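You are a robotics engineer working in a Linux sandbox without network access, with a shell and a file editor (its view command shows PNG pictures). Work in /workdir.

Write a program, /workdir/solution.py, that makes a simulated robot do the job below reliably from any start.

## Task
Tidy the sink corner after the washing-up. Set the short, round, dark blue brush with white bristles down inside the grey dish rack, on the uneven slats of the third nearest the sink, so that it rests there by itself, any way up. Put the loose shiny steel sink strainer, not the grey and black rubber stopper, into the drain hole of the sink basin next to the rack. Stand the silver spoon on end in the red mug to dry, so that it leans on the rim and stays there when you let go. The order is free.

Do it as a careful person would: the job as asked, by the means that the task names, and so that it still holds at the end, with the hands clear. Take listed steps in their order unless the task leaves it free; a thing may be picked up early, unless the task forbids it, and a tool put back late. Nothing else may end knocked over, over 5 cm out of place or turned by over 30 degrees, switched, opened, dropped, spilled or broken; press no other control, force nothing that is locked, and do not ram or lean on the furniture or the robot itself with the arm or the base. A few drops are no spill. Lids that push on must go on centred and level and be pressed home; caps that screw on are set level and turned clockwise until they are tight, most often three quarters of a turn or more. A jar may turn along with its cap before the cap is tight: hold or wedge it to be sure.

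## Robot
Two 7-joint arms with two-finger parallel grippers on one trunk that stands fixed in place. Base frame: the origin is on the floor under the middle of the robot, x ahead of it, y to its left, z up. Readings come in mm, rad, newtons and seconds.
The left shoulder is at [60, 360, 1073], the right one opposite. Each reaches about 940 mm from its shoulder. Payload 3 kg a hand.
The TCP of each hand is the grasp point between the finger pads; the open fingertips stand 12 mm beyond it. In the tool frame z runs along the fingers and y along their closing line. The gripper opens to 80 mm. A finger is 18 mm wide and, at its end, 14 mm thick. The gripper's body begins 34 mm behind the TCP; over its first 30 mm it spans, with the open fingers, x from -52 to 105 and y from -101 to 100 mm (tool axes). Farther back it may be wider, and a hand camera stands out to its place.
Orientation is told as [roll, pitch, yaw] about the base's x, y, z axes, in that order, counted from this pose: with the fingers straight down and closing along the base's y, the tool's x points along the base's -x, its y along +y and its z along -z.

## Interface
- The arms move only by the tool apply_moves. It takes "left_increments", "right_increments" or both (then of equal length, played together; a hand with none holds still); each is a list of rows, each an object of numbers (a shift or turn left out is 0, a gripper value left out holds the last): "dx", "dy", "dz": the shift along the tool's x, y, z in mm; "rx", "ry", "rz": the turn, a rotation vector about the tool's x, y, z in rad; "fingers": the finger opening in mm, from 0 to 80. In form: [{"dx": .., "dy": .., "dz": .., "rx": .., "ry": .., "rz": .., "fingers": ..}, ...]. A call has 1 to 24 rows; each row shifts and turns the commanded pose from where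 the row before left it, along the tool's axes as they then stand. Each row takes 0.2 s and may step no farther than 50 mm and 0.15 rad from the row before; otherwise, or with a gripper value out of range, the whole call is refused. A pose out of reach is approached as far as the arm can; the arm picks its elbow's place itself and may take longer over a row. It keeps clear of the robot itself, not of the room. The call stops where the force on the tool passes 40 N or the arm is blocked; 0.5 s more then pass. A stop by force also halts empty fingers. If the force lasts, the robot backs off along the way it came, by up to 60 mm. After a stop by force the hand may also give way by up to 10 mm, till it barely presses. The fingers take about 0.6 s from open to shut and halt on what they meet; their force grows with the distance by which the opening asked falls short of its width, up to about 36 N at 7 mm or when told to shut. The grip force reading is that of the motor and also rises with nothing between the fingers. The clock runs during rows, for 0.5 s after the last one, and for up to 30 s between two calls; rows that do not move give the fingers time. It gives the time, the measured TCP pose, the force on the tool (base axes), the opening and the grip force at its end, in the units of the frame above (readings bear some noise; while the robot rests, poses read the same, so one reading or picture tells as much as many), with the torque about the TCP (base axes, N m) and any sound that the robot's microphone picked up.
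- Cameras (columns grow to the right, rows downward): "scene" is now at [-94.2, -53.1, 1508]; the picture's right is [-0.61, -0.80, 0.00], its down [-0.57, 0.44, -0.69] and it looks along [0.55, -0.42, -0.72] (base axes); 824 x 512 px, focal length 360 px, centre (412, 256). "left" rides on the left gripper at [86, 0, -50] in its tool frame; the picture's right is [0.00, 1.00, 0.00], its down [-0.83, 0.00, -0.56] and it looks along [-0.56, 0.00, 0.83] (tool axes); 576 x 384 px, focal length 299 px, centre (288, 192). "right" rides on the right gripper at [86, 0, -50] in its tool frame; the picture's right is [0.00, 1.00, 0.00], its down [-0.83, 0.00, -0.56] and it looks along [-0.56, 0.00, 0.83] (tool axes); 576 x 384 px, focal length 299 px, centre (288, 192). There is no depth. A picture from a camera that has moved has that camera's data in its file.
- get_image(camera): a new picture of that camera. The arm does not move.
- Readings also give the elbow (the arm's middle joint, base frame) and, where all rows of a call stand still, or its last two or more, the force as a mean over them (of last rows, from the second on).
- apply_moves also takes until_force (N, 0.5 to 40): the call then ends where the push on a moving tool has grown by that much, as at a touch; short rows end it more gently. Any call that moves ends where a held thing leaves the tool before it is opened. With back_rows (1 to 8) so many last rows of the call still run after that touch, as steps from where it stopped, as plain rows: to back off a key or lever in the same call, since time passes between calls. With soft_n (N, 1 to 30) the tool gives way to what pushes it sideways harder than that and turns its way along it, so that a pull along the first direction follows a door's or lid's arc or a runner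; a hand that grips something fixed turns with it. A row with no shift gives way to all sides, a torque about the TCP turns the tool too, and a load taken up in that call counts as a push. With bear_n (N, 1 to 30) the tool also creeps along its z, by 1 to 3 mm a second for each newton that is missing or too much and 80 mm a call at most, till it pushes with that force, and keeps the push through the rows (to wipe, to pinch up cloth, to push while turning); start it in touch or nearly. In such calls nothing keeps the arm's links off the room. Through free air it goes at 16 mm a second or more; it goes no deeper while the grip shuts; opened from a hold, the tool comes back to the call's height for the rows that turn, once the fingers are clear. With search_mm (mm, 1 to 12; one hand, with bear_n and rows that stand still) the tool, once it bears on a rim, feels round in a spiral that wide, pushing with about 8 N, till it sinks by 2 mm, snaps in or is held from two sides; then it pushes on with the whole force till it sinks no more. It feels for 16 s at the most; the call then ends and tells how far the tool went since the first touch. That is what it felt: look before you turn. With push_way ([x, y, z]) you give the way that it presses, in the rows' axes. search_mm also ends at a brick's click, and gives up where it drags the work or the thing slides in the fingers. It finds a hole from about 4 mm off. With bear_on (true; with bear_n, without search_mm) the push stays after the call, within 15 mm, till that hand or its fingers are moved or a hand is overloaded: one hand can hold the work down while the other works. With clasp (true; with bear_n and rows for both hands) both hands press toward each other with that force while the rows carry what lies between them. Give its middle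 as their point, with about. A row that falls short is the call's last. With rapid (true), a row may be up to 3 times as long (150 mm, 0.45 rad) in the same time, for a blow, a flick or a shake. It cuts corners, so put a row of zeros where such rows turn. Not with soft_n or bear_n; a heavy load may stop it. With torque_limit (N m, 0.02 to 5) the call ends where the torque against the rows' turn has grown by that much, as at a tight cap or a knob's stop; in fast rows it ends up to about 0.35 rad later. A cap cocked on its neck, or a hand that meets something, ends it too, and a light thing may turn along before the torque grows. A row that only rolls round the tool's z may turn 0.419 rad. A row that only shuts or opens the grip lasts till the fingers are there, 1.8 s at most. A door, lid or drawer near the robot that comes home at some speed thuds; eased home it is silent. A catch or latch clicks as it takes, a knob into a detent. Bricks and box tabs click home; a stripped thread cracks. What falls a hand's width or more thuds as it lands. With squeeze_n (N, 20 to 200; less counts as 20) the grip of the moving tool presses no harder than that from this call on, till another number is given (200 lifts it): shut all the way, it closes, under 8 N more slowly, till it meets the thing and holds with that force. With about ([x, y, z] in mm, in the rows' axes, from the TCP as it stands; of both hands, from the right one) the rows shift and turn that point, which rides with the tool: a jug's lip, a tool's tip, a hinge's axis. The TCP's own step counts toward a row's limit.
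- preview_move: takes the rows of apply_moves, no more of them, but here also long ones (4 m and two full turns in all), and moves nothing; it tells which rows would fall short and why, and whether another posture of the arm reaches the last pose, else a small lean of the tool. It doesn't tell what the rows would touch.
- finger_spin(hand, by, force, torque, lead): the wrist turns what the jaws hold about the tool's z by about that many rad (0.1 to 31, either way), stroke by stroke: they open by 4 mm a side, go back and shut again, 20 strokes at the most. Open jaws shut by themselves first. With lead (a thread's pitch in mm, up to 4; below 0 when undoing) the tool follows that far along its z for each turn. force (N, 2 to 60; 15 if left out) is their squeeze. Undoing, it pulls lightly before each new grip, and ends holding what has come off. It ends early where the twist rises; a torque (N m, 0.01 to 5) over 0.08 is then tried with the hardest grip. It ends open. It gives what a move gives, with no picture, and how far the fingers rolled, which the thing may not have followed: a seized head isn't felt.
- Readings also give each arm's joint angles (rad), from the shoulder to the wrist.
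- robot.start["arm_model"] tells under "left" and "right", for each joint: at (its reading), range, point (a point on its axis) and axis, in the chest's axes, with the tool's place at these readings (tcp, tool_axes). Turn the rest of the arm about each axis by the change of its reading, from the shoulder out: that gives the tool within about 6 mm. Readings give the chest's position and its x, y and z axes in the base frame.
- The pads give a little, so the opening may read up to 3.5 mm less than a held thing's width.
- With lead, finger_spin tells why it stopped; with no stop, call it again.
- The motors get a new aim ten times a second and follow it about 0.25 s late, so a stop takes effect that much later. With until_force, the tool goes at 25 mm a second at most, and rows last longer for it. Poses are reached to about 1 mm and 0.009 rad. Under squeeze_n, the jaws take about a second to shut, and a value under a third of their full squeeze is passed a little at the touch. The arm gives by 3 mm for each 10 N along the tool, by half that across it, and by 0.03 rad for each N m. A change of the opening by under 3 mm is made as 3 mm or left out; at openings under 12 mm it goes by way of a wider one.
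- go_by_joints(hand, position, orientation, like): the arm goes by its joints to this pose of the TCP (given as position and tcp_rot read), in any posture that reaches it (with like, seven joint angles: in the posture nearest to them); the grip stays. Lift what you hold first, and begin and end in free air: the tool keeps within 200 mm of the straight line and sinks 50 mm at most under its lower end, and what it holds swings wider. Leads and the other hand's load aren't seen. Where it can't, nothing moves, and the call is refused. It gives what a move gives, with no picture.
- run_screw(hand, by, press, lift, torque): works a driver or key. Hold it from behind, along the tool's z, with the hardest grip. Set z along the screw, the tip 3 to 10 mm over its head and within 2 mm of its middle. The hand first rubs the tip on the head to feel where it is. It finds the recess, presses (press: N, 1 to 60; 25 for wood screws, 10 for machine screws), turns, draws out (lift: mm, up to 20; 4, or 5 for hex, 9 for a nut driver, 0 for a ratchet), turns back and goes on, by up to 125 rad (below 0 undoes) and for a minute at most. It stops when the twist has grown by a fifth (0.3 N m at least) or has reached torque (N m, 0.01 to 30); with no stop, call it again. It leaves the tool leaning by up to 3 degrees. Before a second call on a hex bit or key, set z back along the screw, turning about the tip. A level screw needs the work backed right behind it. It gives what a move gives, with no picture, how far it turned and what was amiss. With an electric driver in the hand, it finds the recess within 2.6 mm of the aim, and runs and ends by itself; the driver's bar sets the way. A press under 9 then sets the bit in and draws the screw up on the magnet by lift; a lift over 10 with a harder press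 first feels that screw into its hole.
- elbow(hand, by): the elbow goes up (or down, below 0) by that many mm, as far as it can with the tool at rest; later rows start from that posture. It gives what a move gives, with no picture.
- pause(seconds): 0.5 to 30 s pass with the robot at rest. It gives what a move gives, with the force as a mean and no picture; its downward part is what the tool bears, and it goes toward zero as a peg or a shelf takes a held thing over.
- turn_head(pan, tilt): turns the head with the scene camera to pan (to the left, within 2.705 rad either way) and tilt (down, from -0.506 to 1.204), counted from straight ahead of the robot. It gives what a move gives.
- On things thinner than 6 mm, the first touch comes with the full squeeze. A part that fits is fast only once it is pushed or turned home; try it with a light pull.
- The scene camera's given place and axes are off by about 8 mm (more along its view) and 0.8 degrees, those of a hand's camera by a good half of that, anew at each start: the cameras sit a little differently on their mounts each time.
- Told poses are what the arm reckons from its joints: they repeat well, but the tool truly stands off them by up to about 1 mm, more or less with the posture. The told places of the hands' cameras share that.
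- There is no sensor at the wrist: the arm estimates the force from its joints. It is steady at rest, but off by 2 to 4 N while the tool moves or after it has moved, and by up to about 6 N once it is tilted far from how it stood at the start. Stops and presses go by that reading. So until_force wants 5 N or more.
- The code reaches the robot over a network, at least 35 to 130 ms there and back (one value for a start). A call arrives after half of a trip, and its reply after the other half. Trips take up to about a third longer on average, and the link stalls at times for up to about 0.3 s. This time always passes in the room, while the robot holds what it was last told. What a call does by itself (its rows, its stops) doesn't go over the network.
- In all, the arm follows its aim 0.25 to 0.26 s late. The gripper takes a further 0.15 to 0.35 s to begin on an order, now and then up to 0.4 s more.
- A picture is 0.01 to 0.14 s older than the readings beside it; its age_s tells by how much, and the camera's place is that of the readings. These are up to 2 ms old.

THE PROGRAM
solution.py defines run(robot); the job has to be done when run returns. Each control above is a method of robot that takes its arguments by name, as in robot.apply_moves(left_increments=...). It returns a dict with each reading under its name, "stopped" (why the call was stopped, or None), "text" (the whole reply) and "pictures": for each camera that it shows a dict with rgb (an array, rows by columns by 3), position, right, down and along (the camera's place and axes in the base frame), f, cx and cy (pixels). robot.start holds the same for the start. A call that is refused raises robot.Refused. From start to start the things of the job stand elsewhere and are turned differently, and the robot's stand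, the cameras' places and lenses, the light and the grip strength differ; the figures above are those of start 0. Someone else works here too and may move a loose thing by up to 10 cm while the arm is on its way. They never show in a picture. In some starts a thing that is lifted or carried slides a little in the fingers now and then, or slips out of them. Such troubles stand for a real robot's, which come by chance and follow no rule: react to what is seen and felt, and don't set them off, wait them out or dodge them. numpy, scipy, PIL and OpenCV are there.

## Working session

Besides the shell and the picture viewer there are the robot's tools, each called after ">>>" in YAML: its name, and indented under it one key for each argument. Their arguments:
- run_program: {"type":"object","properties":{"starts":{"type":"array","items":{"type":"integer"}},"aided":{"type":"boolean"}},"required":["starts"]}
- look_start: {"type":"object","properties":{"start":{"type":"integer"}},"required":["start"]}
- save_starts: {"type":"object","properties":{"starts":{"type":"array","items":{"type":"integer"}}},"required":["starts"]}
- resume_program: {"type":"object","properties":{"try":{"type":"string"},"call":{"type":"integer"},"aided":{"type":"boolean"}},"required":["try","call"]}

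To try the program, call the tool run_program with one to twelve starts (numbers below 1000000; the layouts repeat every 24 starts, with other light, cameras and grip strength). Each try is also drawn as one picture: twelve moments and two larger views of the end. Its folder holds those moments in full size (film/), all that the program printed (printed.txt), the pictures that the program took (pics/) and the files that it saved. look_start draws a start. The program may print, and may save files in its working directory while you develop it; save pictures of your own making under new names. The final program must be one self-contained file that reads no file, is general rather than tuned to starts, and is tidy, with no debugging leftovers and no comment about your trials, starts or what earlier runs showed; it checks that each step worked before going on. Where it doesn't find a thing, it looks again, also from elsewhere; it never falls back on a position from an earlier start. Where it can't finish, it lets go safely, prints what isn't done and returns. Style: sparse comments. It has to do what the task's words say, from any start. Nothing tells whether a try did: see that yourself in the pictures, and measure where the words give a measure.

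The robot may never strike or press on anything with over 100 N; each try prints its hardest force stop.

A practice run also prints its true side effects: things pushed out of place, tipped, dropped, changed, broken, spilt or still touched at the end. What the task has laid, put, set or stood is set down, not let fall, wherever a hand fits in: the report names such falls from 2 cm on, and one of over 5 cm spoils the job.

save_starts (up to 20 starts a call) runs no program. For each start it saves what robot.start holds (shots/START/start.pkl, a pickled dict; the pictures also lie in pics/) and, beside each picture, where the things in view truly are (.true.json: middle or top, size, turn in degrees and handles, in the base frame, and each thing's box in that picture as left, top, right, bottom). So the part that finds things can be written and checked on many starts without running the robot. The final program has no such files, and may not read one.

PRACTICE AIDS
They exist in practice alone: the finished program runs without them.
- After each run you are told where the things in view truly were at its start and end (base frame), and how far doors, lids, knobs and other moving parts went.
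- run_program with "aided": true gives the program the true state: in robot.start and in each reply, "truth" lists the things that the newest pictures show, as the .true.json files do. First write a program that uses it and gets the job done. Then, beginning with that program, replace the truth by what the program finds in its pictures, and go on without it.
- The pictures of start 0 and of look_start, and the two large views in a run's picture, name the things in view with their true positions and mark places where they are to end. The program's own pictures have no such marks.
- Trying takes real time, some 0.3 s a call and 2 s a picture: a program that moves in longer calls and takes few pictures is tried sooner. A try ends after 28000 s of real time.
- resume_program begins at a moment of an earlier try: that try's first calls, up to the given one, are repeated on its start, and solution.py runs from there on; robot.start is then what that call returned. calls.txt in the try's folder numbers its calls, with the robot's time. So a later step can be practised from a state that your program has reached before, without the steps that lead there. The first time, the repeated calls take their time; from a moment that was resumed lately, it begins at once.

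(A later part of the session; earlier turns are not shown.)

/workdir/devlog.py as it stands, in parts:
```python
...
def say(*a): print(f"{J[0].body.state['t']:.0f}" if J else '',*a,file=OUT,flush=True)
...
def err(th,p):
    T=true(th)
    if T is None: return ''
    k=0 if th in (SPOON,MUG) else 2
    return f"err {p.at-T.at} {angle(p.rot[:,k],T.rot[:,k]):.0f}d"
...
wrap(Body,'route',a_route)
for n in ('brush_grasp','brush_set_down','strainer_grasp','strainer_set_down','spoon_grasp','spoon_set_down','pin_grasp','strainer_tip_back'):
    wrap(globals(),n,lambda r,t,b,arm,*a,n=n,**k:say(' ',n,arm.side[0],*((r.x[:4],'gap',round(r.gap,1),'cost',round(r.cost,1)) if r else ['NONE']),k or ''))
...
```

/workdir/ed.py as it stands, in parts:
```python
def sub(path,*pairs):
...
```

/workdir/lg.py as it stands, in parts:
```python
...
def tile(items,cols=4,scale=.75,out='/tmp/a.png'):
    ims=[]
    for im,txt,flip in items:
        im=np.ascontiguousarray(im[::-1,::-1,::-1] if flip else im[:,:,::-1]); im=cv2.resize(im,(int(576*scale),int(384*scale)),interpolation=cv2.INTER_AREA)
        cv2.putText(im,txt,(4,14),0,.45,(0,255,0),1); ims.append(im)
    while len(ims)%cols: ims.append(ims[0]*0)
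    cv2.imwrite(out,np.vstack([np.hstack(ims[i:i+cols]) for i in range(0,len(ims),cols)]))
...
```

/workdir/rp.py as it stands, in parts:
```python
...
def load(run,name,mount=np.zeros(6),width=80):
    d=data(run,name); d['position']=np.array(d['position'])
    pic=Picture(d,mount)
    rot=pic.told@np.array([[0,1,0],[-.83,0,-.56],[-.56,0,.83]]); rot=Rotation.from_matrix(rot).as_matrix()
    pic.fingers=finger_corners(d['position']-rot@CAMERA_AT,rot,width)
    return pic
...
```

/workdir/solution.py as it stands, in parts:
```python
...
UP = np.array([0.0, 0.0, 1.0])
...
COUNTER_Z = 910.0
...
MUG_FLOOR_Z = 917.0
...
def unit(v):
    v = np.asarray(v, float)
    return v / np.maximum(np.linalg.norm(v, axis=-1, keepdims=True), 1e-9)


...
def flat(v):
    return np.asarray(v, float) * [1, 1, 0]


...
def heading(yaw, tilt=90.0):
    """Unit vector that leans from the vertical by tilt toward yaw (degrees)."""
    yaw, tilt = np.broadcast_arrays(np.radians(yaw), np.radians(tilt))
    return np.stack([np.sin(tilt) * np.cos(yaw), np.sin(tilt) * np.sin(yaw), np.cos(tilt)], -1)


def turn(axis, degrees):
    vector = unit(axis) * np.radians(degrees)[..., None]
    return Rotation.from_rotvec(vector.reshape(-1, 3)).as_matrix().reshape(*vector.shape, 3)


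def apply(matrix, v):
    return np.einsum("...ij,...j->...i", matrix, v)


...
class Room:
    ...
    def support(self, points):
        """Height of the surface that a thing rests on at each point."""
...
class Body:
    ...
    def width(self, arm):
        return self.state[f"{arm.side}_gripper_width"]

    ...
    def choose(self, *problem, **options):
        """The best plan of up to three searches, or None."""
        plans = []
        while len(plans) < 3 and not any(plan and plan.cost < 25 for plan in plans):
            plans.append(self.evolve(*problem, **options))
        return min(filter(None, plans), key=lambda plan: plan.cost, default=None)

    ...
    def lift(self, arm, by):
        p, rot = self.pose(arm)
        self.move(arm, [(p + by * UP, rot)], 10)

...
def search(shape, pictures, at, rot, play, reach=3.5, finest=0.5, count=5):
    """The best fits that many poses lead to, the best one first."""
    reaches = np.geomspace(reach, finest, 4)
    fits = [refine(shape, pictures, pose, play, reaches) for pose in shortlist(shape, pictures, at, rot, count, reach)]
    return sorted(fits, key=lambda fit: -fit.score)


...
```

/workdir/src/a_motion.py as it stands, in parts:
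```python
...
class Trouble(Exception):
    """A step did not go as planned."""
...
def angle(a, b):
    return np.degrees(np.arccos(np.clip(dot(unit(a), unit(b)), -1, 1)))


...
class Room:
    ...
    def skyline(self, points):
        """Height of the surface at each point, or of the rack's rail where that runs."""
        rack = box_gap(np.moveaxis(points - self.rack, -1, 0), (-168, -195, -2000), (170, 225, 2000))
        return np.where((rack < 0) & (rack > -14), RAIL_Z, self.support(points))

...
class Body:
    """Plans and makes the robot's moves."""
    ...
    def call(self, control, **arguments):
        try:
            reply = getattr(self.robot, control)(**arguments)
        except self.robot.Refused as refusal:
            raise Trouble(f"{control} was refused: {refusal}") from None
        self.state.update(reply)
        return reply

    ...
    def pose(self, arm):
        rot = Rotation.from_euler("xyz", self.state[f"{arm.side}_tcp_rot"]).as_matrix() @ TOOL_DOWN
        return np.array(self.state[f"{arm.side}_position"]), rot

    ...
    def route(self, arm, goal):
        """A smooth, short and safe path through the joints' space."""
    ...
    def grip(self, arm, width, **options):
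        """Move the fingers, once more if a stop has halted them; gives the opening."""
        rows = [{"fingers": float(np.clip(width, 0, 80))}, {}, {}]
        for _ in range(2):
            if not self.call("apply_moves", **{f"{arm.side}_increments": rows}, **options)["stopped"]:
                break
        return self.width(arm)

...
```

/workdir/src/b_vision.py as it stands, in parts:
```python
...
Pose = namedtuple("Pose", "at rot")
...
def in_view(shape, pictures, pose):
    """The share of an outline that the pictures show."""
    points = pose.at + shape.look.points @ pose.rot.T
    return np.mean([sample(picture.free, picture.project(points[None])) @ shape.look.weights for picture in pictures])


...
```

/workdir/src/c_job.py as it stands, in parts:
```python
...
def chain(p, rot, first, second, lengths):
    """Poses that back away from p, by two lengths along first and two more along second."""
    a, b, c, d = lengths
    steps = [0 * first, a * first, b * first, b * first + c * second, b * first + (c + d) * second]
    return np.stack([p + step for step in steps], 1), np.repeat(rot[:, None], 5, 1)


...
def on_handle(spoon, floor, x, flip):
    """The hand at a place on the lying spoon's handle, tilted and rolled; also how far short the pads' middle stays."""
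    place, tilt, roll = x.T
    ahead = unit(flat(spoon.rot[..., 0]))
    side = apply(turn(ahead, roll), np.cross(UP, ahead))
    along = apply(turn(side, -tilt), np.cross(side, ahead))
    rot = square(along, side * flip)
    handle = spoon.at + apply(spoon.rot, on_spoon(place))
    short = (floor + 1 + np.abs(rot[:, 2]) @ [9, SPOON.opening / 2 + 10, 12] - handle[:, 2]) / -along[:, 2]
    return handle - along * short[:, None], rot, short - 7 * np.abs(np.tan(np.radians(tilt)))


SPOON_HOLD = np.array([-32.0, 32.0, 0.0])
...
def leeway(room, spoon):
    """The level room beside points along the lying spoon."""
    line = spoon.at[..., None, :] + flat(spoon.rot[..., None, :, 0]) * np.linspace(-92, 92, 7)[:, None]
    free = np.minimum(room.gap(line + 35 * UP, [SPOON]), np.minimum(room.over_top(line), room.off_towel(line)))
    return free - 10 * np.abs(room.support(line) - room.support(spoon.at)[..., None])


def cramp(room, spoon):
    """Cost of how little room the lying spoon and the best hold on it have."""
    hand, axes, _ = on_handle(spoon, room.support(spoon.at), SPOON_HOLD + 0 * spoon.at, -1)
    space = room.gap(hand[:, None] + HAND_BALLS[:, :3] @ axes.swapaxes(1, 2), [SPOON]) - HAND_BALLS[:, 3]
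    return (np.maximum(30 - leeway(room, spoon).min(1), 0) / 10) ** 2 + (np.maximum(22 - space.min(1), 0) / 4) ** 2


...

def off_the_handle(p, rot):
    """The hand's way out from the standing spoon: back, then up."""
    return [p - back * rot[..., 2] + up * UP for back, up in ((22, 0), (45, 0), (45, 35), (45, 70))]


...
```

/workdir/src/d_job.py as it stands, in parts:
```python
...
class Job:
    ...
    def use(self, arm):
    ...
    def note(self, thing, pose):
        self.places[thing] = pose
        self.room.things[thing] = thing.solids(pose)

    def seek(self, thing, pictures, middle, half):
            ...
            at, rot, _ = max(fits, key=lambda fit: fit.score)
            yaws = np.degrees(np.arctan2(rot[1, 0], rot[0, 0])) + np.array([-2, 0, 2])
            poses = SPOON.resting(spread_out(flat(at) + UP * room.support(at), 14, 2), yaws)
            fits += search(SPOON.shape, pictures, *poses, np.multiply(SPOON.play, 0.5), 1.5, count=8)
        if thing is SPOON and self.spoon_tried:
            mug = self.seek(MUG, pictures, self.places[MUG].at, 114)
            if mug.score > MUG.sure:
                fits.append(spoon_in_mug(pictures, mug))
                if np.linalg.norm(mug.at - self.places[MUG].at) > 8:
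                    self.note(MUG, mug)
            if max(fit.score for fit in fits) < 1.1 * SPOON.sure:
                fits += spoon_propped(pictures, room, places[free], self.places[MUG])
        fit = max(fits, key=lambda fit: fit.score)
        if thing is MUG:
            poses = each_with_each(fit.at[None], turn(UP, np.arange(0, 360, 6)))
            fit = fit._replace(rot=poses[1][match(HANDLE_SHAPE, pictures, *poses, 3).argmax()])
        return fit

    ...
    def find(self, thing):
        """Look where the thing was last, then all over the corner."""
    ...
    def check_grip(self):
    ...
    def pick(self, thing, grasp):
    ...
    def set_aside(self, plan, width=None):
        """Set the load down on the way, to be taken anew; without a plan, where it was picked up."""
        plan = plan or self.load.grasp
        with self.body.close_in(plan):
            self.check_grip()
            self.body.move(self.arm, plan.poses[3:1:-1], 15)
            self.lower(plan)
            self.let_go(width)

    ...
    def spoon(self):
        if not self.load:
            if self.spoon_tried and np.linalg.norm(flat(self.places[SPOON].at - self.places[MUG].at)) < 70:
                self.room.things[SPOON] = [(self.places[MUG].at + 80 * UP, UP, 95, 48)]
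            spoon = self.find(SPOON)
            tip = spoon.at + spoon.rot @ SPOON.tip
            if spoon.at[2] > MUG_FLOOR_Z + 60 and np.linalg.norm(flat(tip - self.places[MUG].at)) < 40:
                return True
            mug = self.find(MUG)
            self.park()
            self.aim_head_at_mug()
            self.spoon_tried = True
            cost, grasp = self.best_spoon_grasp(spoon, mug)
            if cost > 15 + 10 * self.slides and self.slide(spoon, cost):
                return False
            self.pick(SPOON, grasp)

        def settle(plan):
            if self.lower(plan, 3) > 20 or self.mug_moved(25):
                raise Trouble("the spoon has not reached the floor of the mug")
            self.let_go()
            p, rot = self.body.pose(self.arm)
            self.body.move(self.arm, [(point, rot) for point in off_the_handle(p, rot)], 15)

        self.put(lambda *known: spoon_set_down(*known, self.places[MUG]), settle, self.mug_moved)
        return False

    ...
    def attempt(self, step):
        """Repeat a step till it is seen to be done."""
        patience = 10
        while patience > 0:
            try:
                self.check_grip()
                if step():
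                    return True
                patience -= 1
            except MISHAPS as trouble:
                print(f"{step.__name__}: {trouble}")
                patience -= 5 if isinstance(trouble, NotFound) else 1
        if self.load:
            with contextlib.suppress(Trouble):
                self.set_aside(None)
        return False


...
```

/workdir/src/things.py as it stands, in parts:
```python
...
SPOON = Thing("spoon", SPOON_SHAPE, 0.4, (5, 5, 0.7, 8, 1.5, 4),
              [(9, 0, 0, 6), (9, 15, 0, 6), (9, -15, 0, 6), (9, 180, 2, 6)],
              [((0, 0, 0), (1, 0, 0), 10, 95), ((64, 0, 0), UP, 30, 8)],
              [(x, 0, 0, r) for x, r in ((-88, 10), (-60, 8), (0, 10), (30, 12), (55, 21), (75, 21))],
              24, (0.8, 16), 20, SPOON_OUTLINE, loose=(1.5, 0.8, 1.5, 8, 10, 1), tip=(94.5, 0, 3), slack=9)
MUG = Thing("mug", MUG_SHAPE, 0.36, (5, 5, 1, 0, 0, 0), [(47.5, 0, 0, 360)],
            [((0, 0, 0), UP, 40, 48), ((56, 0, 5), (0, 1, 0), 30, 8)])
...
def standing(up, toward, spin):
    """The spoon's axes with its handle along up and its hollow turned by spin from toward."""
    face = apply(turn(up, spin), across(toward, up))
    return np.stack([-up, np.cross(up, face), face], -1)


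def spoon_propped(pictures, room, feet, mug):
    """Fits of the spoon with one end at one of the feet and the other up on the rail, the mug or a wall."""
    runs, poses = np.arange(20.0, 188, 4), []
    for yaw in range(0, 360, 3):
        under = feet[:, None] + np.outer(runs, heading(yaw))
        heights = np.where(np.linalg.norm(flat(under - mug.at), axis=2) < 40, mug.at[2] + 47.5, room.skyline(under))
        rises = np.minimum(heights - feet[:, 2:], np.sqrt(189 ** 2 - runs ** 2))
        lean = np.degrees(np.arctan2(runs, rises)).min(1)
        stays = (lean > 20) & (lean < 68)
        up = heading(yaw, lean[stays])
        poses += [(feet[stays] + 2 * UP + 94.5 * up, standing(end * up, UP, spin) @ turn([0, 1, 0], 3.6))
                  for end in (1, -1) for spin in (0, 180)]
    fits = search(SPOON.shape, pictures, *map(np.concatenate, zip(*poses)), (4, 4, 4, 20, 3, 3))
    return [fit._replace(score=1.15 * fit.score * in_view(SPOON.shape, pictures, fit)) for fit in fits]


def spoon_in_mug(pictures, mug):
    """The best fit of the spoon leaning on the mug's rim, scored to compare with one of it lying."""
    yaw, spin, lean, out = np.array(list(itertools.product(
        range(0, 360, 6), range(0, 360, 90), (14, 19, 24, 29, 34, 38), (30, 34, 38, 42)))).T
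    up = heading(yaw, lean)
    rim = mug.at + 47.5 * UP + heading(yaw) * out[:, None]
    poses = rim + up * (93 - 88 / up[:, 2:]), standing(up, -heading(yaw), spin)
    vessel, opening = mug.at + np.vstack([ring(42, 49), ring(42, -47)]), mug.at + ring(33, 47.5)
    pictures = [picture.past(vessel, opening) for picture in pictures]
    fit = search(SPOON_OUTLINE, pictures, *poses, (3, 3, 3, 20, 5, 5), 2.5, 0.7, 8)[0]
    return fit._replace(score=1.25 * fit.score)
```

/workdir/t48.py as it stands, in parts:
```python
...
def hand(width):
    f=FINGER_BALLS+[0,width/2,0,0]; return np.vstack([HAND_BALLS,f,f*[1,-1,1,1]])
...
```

```bash
cd /workdir && cat > /tmp/e4.py <<'EOF'
from ed import sub
s=open('src/things.py').read()
a=s.index('    runs, poses = np.arange(20.0'); b=s.index('def spoon_in_mug')
s=s[:a]+'''    runs, stands = np.arange(20.0, 188, 4), []
    for yaw in range(0, 360, 3):
        under = feet[:, None] + np.outer(runs, heading(yaw))
        tops = np.where(np.linalg.norm(flat(under - mug.at), axis=2) < 40, mug.at[2] + 47.5, room.skyline(under))
        lean = np.degrees(np.arctan2(runs, np.minimum(tops - feet[:, 2:], np.sqrt(189 ** 2 - runs ** 2)))).min(1)
        stands.append(np.c_[feet, heading(yaw, lean)][(lean > 20) & (lean < 68)])
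    feet, up = np.hsplit(np.vstack(stands), 2)
    if not len(feet):
        return []
    rots = np.vstack([standing(end * up, UP, spin) for end in (1, -1) for spin in (0, 180)]) @ turn([0, 1, 0], 3.6)
    fits = search(SPOON.shape, pictures, np.tile(feet + 2 * UP + 94.5 * up, (4, 1)), rots, (4, 4, 4, 20, 3, 3))
    return [fit._replace(score=1.15 * fit.score * in_view(SPOON.shape, pictures, fit)) for fit in fits]


def stands_in(spoon, mug):
    tip = spoon.at + spoon.rot @ SPOON.tip
    return spoon.at[2] > MUG_FLOOR_Z + 60 and np.linalg.norm(flat(tip - mug.at)) < 40


'''+s[b:]
open('src/things.py','w').write(s)
sub('src/d_job.py', ('''                if np.linalg.norm(mug.at - self.places[MUG].at) > 8:
                    self.note(MUG, mug)
''',''),('''            tip = spoon.at + spoon.rot @ SPOON.tip
            if spoon.at[2] > MUG_FLOOR_Z + 60 and np.linalg.norm(flat(tip - self.places[MUG].at)) < 40:
                return True
            mug = self.find(MUG)
''','''            if self.spoon_tried and stands_in(spoon, self.places[MUG]):
                return True
            mug = self.find(MUG)
            if stands_in(spoon, mug):
                return True
'''))
sub('src/c_job.py', ('''    ahead = unit(flat(spoon.rot[..., 0]))
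    side = apply(turn(ahead, roll), np.cross(UP, ahead))
''','''    ahead = spoon.rot[..., 0]
    side = apply(turn(ahead, roll), unit(np.cross(UP, ahead)))
'''),('''    short = (floor + 1 + np.abs(rot[:, 2]) @ [9, SPOON.opening / 2 + 10, 12] - handle[:, 2]) / -along[:, 2]
''','''    lowest = floor + 1 + np.abs(rot[:, 2]) @ [9, SPOON.opening / 2 + 10, 12]
    short = np.maximum((lowest - handle[:, 2]) / np.maximum(-along[:, 2], 0.1), 2)
'''),("The hand at a place on the lying spoon's handle","The hand at a place on the spoon's handle"))
EOF
PYTHONPATH=/workdir python /tmp/e4.py; cat build.py; cat > inject_roll.py <<'EOF'

def roll_of(sp):
    a=sp.rot[:,0]; lv=unit(np.cross(UP,a)); y=sp.rot[:,1]*np.sign(sp.rot[:,1]@lv)
    return np.degrees(np.arctan2(np.cross(lv,y)@a,lv@y))
def trial(s):
    body=s.body; s.use(body.arms['right']); arm=s.arm
    for n in range(13):
        try:
            spoon=s.find(SPOON); r=roll_of(spoon); k=[0,.5,1][n%3]
            def build(x):
                p,rot,short=on_handle(spoon,body.room.support(spoon.at),x[:,:3],np.sign(x[:,3:]))
                cost=(((x[:,:2]-SPOON_HOLD[:2])/(6,9))**2).sum(1)+(np.maximum(short-6,0)/1.2)**2+8*(rot[:,:,0]@spoon.rot[:,0]<0)
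                return *chain(p,rot,UP,UP,(15,50,30,30)),cost
            g=body.choose(arm,[(-42,-18),(0,42),(k*r-.1,k*r+.1),(-1,1)],build,24,ignore=[SPOON],touch=9,effort=7,margin=8)
            s.confirm=lambda t:0
            s.pick(SPOON,g)
            w=body.width(arm); body.lift(arm,30)
            print(f'roll {r:5.1f} hollow {np.sign(spoon.rot[2,2]):+.0f} k {k} x {g.x[:2]} grip {s.load.width} lifted {w} {body.width(arm)} held {s.load.held.at}')
            sg=1 if n%2 else -1
            held=s.load.held
            def down(x):
                R=turn(UP,x[:,0])@turn([1,0,0],20*sg)@np.diag([1.,1,1] if spoon.rot[2,2]>0 else [1.,-1,-1])@held.rot.T
                return *chain(s.room.drain+[-200,560,COUNTER_Z+16]-R@held.at,R,UP,UP,(15,50,30,30)),0*x[:,0]
            d=body.choose(arm,[(-100,-80)],down,24,touch=14,margin=5)
            s.set_aside(d)
        except Trouble as e:
            print(n,'trouble',e)
            if s.load: s.set_aside(None)
    return True
Job.brush=lambda s:True; Job.strainer=lambda s:True; Job.spoon=trial
EOF
python build.py dev && cat inject_roll.py >> solution.py
```

```text
import sys
src=''.join(open(f'/workdir/src/{f}.py').read() for f in ('a_motion','b_vision','things','c_job','d_job'))
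open('/workdir/final.py','w').write(src)
if len(sys.argv)>1 and sys.argv[1]=='dev': src+=open('/workdir/devlog.py').read()
for extra in sys.argv[2:]: src+=open(f'/workdir/inject_{extra}.py').read()
open('/workdir/solution.py','w').write(src)
print([i+1 for i,l in enumerate(open('/workdir/final.py')) if len(l)>121], len(src.splitlines()))
[] 1886
```

>>> run_program:
  starts: [1067,1061,1057]

```text
start 1067: the program ran to its end; ended at 466 s after 245 calls; force stops 0; side effects: none; picture: runs/061_start1067/film.png
truly, at the start (base frame, mm): palm brush middle [767.0, -401.0, 958.0], turned -6.0 degrees; dish rack top [619.0, -86.0, 941.0], turned -90.0 degrees; basket strainer middle [771.0, -495.0, 951.0], turned -89.0 degrees; basket drain hole top [509.0, -449.0, 728.0], turned -90.0 degrees; spoon middle [292.0, 139.0, 919.0], turned 154.0 degrees; pull-down spray head middle [586.0, -469.0, 1147.0], slid to -0.0 (shut 0.0, open 75.0); tap spout middle [691.0, -571.0, 1252.0], turned to -45.1 degrees (shut -45.0, open 48.0); dish rack middle [639.0, 15.0, 979.0], turned -90.0 degrees; mug middle [269.0, -151.0, 957.0], turned 126.0 degrees; rack cutlery cup middle [812.0, -108.0, 969.0], turned -90.0 degrees; tap lever middle [699.0, -721.0, 990.0], turned to -0.0 degrees (shut 0.0, open 42.0); brush soap button middle [772.0, -354.0, 957.0], slid to -0.0 (shut 0.0, open 6.0); ribbed drip mat middle [731.0, -652.0, 923.0], turned -90.0 degrees; tap heat knob middle [752.0, -716.0, 991.0], turned to -0.0 degrees (shut 0.0, open 90.0); disposer stopper middle [742.0, -276.0, 930.0], turned -90.0 degrees
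truly, at the end (base frame, mm): palm brush middle [767.0, -401.0, 958.0], turned -6.0 degrees; dish rack top [619.0, -86.0, 941.0], turned -90.0 degrees; basket strainer middle [771.0, -495.0, 951.0], turned -89.0 degrees; basket drain hole top [509.0, -449.0, 728.0], turned -90.0 degrees; spoon middle [357.0, 123.0, 920.0], turned -89.0 degrees; pull-down spray head middle [586.0, -469.0, 1147.0], slid to -0.0 (shut 0.0, open 75.0); tap spout middle [691.0, -571.0, 1252.0], turned to -45.1 degrees (shut -45.0, open 48.0); tea towel middle [431.0, 325.0, 913.0], its own corners [[305.0, 415.0, 911.0], [303.0, 409.0, 913.0], [313.0, 410.0, 914.0], [314.0, 413.0, 916.0]], 26% lying open
truly, parts that move: pull-down spray head slides from 0 (shut) to 75 (open) mm: -0 at the start, -0 to -0 on the way, -0 at the end; tap spout turns from -45 (shut) to 48 (open) degrees: -45.1 at the start, -45.1 to -45.1 on the way, -45.1 at the end; tap lever turns from 0 (shut) to 42 (open) degrees: -0 at the start, -0 to -0 on the way, -0 at the end; brush soap button slides from 0 (shut) to 6 (open) mm: -0 at the start, -0 to -0 on the way, -0 at the end; tap heat knob turns from 0 (shut) to 90 (open) degrees: -0 at the start, -0 to -0 on the way, -0 at the end; pan cupboard door turns from 0 (shut) to 108 (open) degrees: 0 at the start, 0 to 0 on the way, 0 at the end
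roll  -0.9 hollow +1 k 0 x [-32.   31.7] grip 9.4 lifted 9.4 9.4 held [27.6 -0.  26. ]
roll  -1.7 hollow +1 k 0.5 x [-32.   32.2] grip 9.4 lifted 3.1 0.0 held [16.8 -0.3 35. ]
1 trouble the spoon has slipped out of the fingers
roll  -2.0 hollow +1 k 1 x [-31.   32.4] grip 9.3 lifted 9.3 9.4 held [25.9  0.5 29.8]
2 trouble stopped in row 5 (right hand): the held thing left the tool; the commanded pose is now the measured one
trial: the spoon has slipped out of the fingers
roll  13.6 hollow +1 k 0 x [-32.1  32.4] grip 9.3 lifted 2.2 2.2 held [23.8 -0.2 30.3]
roll -14.9 hollow +1 k 0.5 x [-24.5  33. ] grip 8.7 lifted 8.5 8.5 held [20.4 -0.  26.1]
roll  14.9 hollow +1 k 1 x [-18.6  32.4] grip 8.2 lifted 8.2 8.2 held [ 6.3  0.6 32.2]
roll  14.3 hollow +1 k 0 x [-32.1  32.1] grip 9.2 lifted 9.2 9.2 held [27.5  0.  26. ]
3 trouble stopped (right hand): the held thing left the tool; the commanded pose is now the measured one
trial: the spoon has slipped out of the fingers
0 trouble no way to take hold of the spoon
1 trouble no way to take hold of the spoon
2 trouble no way to take hold of the spoon
3 trouble no way to take hold of the spoon
4 trouble no way to take hold of the spoon
5 trouble no way to take hold of the spoon
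6 trouble no way to take hold of the spoon
7 trouble no way to take hold of the spoon
8 trouble no way to take hold of the spoon
9 trouble no way to take hold of the spoon
10 trouble no way to take hold of the spoon
11 trouble no way to take hold of the spoon
12 trouble no way to take hold of the spoon
Done.

start 1061: the program ran to its end; ended at 198 s after 109 calls; force stops 0; side effects: none; picture: runs/061_start1061/film.png
truly, at the start (base frame, mm): palm brush middle [867.0, -302.0, 958.0], turned -6.0 degrees; dish rack top [719.0, 14.0, 941.0], turned -90.0 degrees; basket strainer middle [871.0, -395.0, 951.0], turned -89.0 degrees; basket drain hole top [609.0, -349.0, 728.0], turned -90.0 degrees; spoon middle [400.0, 268.0, 919.0], turned -168.0 degrees; pull-down spray head middle [686.0, -369.0, 1147.0], slid to -0.0 (shut 0.0, open 75.0); spray button middle [690.0, -385.0, 1134.0], slid to -0.0 (shut 0.0, open 2.0); mug middle [386.0, 45.0, 957.0], turned 66.0 degrees; tap spout middle [791.0, -471.0, 1252.0], turned to -45.1 degrees (shut -45.0, open 48.0); brush soap button middle [872.0, -254.0, 957.0], slid to -0.0 (shut 0.0, open 6.0); tap lever middle [799.0, -621.0, 990.0], turned to -0.0 degrees (shut 0.0, open 42.0); disposer stopper middle [842.0, -176.0, 930.0], turned -90.0 degrees; tap heat knob middle [852.0, -616.0, 991.0], turned to -0.0 degrees (shut 0.0, open 90.0); ribbed drip mat middle [831.0, -552.0, 923.0], turned -90.0 degrees
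truly, at the end (base frame, mm): palm brush middle [867.0, -302.0, 958.0], turned -6.0 degrees; dish rack top [719.0, 14.0, 941.0], turned -90.0 degrees; basket strainer middle [871.0, -395.0, 951.0], turned -89.0 degrees; basket drain hole top [609.0, -349.0, 728.0], turned -90.0 degrees; spoon middle [400.0, 268.0, 919.0], turned -168.0 degrees; tea towel middle [531.0, 425.0, 913.0], its own corners [[405.0, 515.0, 911.0], [403.0, 509.0, 913.0], [413.0, 510.0, 914.0], [414.0, 513.0, 916.0]], 26% lying open
truly, parts that move: pull-down spray head slides from 0 (shut) to 75 (open) mm: -0 at the start, -0 to -0 on the way, -0 at the end; spray button slides from 0 (shut) to 2 (open) mm: -0 at the start, -0 to -0 on the way, -0 at the end; tap spout turns from -45 (shut) to 48 (open) degrees: -45.1 at the start, -45.1 to -45.1 on the way, -45.1 at the end; brush soap button slides from 0 (shut) to 6 (open) mm: -0 at the start, -0 to -0 on the way, -0 at the end; tap lever turns from 0 (shut) to 42 (open) degrees: -0 at the start, -0 to -0 on the way, -0 at the end; tap heat knob turns from 0 (shut) to 90 (open) degrees: -0 at the start, -0 to -0 on the way, -0 at the end
0 trouble no way to take hold of the spoon
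1 trouble no way to take hold of the spoon
2 trouble no way to take hold of the spoon
3 trouble no way to take hold of the spoon
4 trouble no way to take hold of the spoon
5 trouble no way to take hold of the spoon
6 trouble no way to take hold of the spoon
7 trouble no way to take hold of the spoon
8 trouble no way to take hold of the spoon
9 trouble no way to take hold of the spoon
10 trouble no way to take hold of the spoon
11 trouble no way to take hold of the spoon
12 trouble no way to take hold of the spoon
Done.

start 1057: the program ran to its end; ended at 637 s after 315 calls; force stops 0; side effects: none; picture: runs/061_start1057/film.png
truly, at the start (base frame, mm): palm brush middle [767.0, -452.0, 958.0], turned -6.0 degrees; dish rack top [619.0, -136.0, 941.0], turned -90.0 degrees; basket strainer middle [771.0, -545.0, 951.0], turned -89.0 degrees; basket drain hole top [508.0, -499.0, 728.0], turned -90.0 degrees; spoon middle [293.0, 5.0, 919.0], turned 10.0 degrees; red mug top [347.0, -158.0, 917.0], turned 114.0 degrees; pull-down spray head middle [586.0, -519.0, 1147.0], slid to -0.0 (shut 0.0, open 75.0); spray button middle [590.0, -535.0, 1134.0], slid to -0.0 (shut 0.0, open 2.0); tap spout middle [691.0, -621.0, 1252.0], turned to -45.1 degrees (shut -45.0, open 48.0); mug middle [340.0, -142.0, 957.0], turned 114.0 degrees; dish rack middle [639.0, -36.0, 979.0], turned -90.0 degrees; tap lever middle [699.0, -771.0, 990.0], turned to -0.0 degrees (shut 0.0, open 42.0)
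truly, at the end (base frame, mm): palm brush middle [767.0, -452.0, 958.0], turned -6.0 degrees; dish rack top [619.0, -136.0, 941.0], turned -90.0 degrees; basket strainer middle [771.0, -545.0, 951.0], turned -89.0 degrees; basket drain hole top [508.0, -499.0, 728.0], turned -90.0 degrees; spoon middle [303.0, 60.0, 920.0], turned -80.0 degrees; red mug top [347.0, -158.0, 917.0], turned 114.0 degrees; pull-down spray head middle [586.0, -519.0, 1147.0], slid to -0.0 (shut 0.0, open 75.0); tap spout middle [691.0, -621.0, 1252.0], turned to -45.1 degrees (shut -45.0, open 48.0)
truly, parts that move: pull-down spray head slides from 0 (shut) to 75 (open) mm: -0 at the start, -0 to -0 on the way, -0 at the end; spray button slides from 0 (shut) to 2 (open) mm: -0 at the start, -0 to -0 on the way, -0 at the end; tap spout turns from -45 (shut) to 48 (open) degrees: -45.1 at the start, -45.1 to -45.1 on the way, -45.1 at the end; tap lever turns from 0 (shut) to 42 (open) degrees: -0 at the start, -0 to -0 on the way, -0 at the end; brush soap button slides from 0 (shut) to 6 (open) mm: -0 at the start, -0 to -0 on the way, -0 at the end; tap heat knob turns from 0 (shut) to 90 (open) degrees: -0 at the start, -0 to -0 on the way, -0 at the end; pan cupboard door turns from 0 (shut) to 108 (open) degrees: 0 at the start, 0 to 0 on the way, 0 at the end
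roll  -2.0 hollow +1 k 0 x [-31.9  32.1] grip 9.5 lifted 9.5 9.5 held [28.  -0.  26.1]
roll  14.3 hollow +1 k 0.5 x [-27.   33.7] grip 8.5 lifted 8.5 8.5 held [22.5 -0.  27.2]
roll -14.5 hollow +1 k 1 x [-19.4  32.7] grip 8.1 lifted 8.1 8.1 held [15.6 -0.  25.4]
roll  13.7 hollow +1 k 0 x [-32.   32.4] grip 8.8 lifted 8.8 8.8 held [26.8 -0.  25.6]
roll  14.8 hollow +1 k 0.5 x [-25.6  33.3] grip 8.5 lifted 8.5 8.5 held [20.8 -0.  26.4]
roll   1.0 hollow +1 k 1 x [-32.   32.1] grip 9.4 lifted 9.4 9.4 held [27.3  0.  26. ]
roll -14.7 hollow +1 k 0 x [-32.   32.1] grip 9.2 lifted 8.8 8.8 held [25.2 -1.1 27.7]
roll  -0.0 hollow -1 k 0.5 x [-32.   32.2] grip 9.7 lifted 9.7 9.7 held [26.8  0.  24.1]
roll  -0.6 hollow -1 k 1 x [-32.   32.1] grip 9.7 lifted 9.7 9.7 held [26.9  0.  23.9]
roll  -0.9 hollow -1 k 0 x [-32.   32.3] grip 9.7 lifted 9.7 9.7 held [27.1  0.  24.6]
roll  -0.7 hollow -1 k 0.5 x [-31.9  32.1] grip 9.7 lifted 9.7 9.7 held [26.3 -0.  23.5]
roll  -1.6 hollow -1 k 1 x [-32.   32.4] grip 9.7 lifted 9.7 9.7 held [25.8  0.  23.7]
roll  -1.0 hollow -1 k 0 x [-32.   32.2] grip 9.7 lifted 9.7 9.7 held [27.4 -0.  24. ]
Done.
```

```bash
cd /workdir && cat > /tmp/e5.py <<'EOF'
from ed import sub
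sub('src/c_job.py', ('''def off_the_handle(p, rot):
''','''def spoon_lay_down(body, arm, held):
    """Level on the open counter, not far from the hand."""
    room, face = body.room, turn([1, 0, 0], 180.0 * (held.rot[2, 2] > 0))

    def build(x):
        spoon = Pose(room.drain + flat(x) + UP * (COUNTER_Z + 14), turn(UP, x[:, 2]) @ face)
        rot = spoon.rot @ held.rot.T
        p = spoon.at - rot @ held.at
        cost = cramp(room, spoon) + (np.maximum(60 - leeway(room, spoon).min(1), 0) / 15) ** 2
        cost += np.linalg.norm(p - body.pose(arm)[0], axis=1) / 30
        return *chain(p, rot, UP, UP, (15, 50, 30, 30)), cost

    return body.choose(arm, [(-250, -110), (300, 640), (-180, 180)], build, SPOON.opening, touch=14, effort=9, margin=8)


def off_the_handle(p, rot):
'''))
sub('src/d_job.py', ('''        """Set the load down on the way, to be taken anew; without a plan, where it was picked up."""
        plan = plan or self.load.grasp
''','''        """Set the load down on the way, to be taken anew; if nowhere better, where it was picked up."""
        if self.load.thing is SPOON:
            plan = spoon_lay_down(self.body, self.arm, self.load.held)
        plan = plan or self.load.grasp
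'''),('patience = 10','patience = 18'),('patience -= 5 if','patience -= 9 if'))
sub('devlog.py',("'pin_grasp',","'pin_grasp','spoon_lay_down',"))
EOF
PYTHONPATH=/workdir python /tmp/e5.py; cat > inject_slip.py <<'EOF'

Job.brush=lambda s:True; Job.strainer=lambda s:True
DROPS=[4]; R2=np.random.default_rng(int(time.time()*1000)%2**31)
_travel=Body.travel
def travel(b,arm,goal):
    s=J[0]
    if s.load and s.load.thing is SPOON and DROPS[0]>0 and any(f.name=='put' for f in traceback.extract_stack()) and not any(f.name=='set_aside' for f in traceback.extract_stack()):
        DROPS[0]-=1; path=b.route(arm,goal).path; u=R2.uniform(.2,1)
        _travel(b,arm,path[int(u*(len(path)-1))]); s.check_grip(); p,rot=b.pose(arm); h=s.load.held
        D=s.room.drain; at=p+rot@h.at
        b.grip(arm,R2.uniform(14,20)); b.call('pause',seconds=2); b.grip(arm,0)
        print('DROP',round(u,2),(at-D).round(),'pitch',round(90-angle(rot@h.rot[:,0],UP)),'mug',(s.places[MUG].at-D)[:2].round(),'w',b.width(arm))
        say('DROP')
        raise Trouble('dropped')
    _travel(b,arm,goal)
Body.travel=travel
_find=Job.find
def find(s,th):
    r=_find(s,th)
    if th is SPOON: print('  found',(r.at-s.room.drain).round(),'pitch',round(90-angle(r.rot[:,0],UP)),round(float(r.score),2),err(th,r))
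    return r
Job.find=find
EOF
python build.py dev slip
```

```text
[] 1925
```

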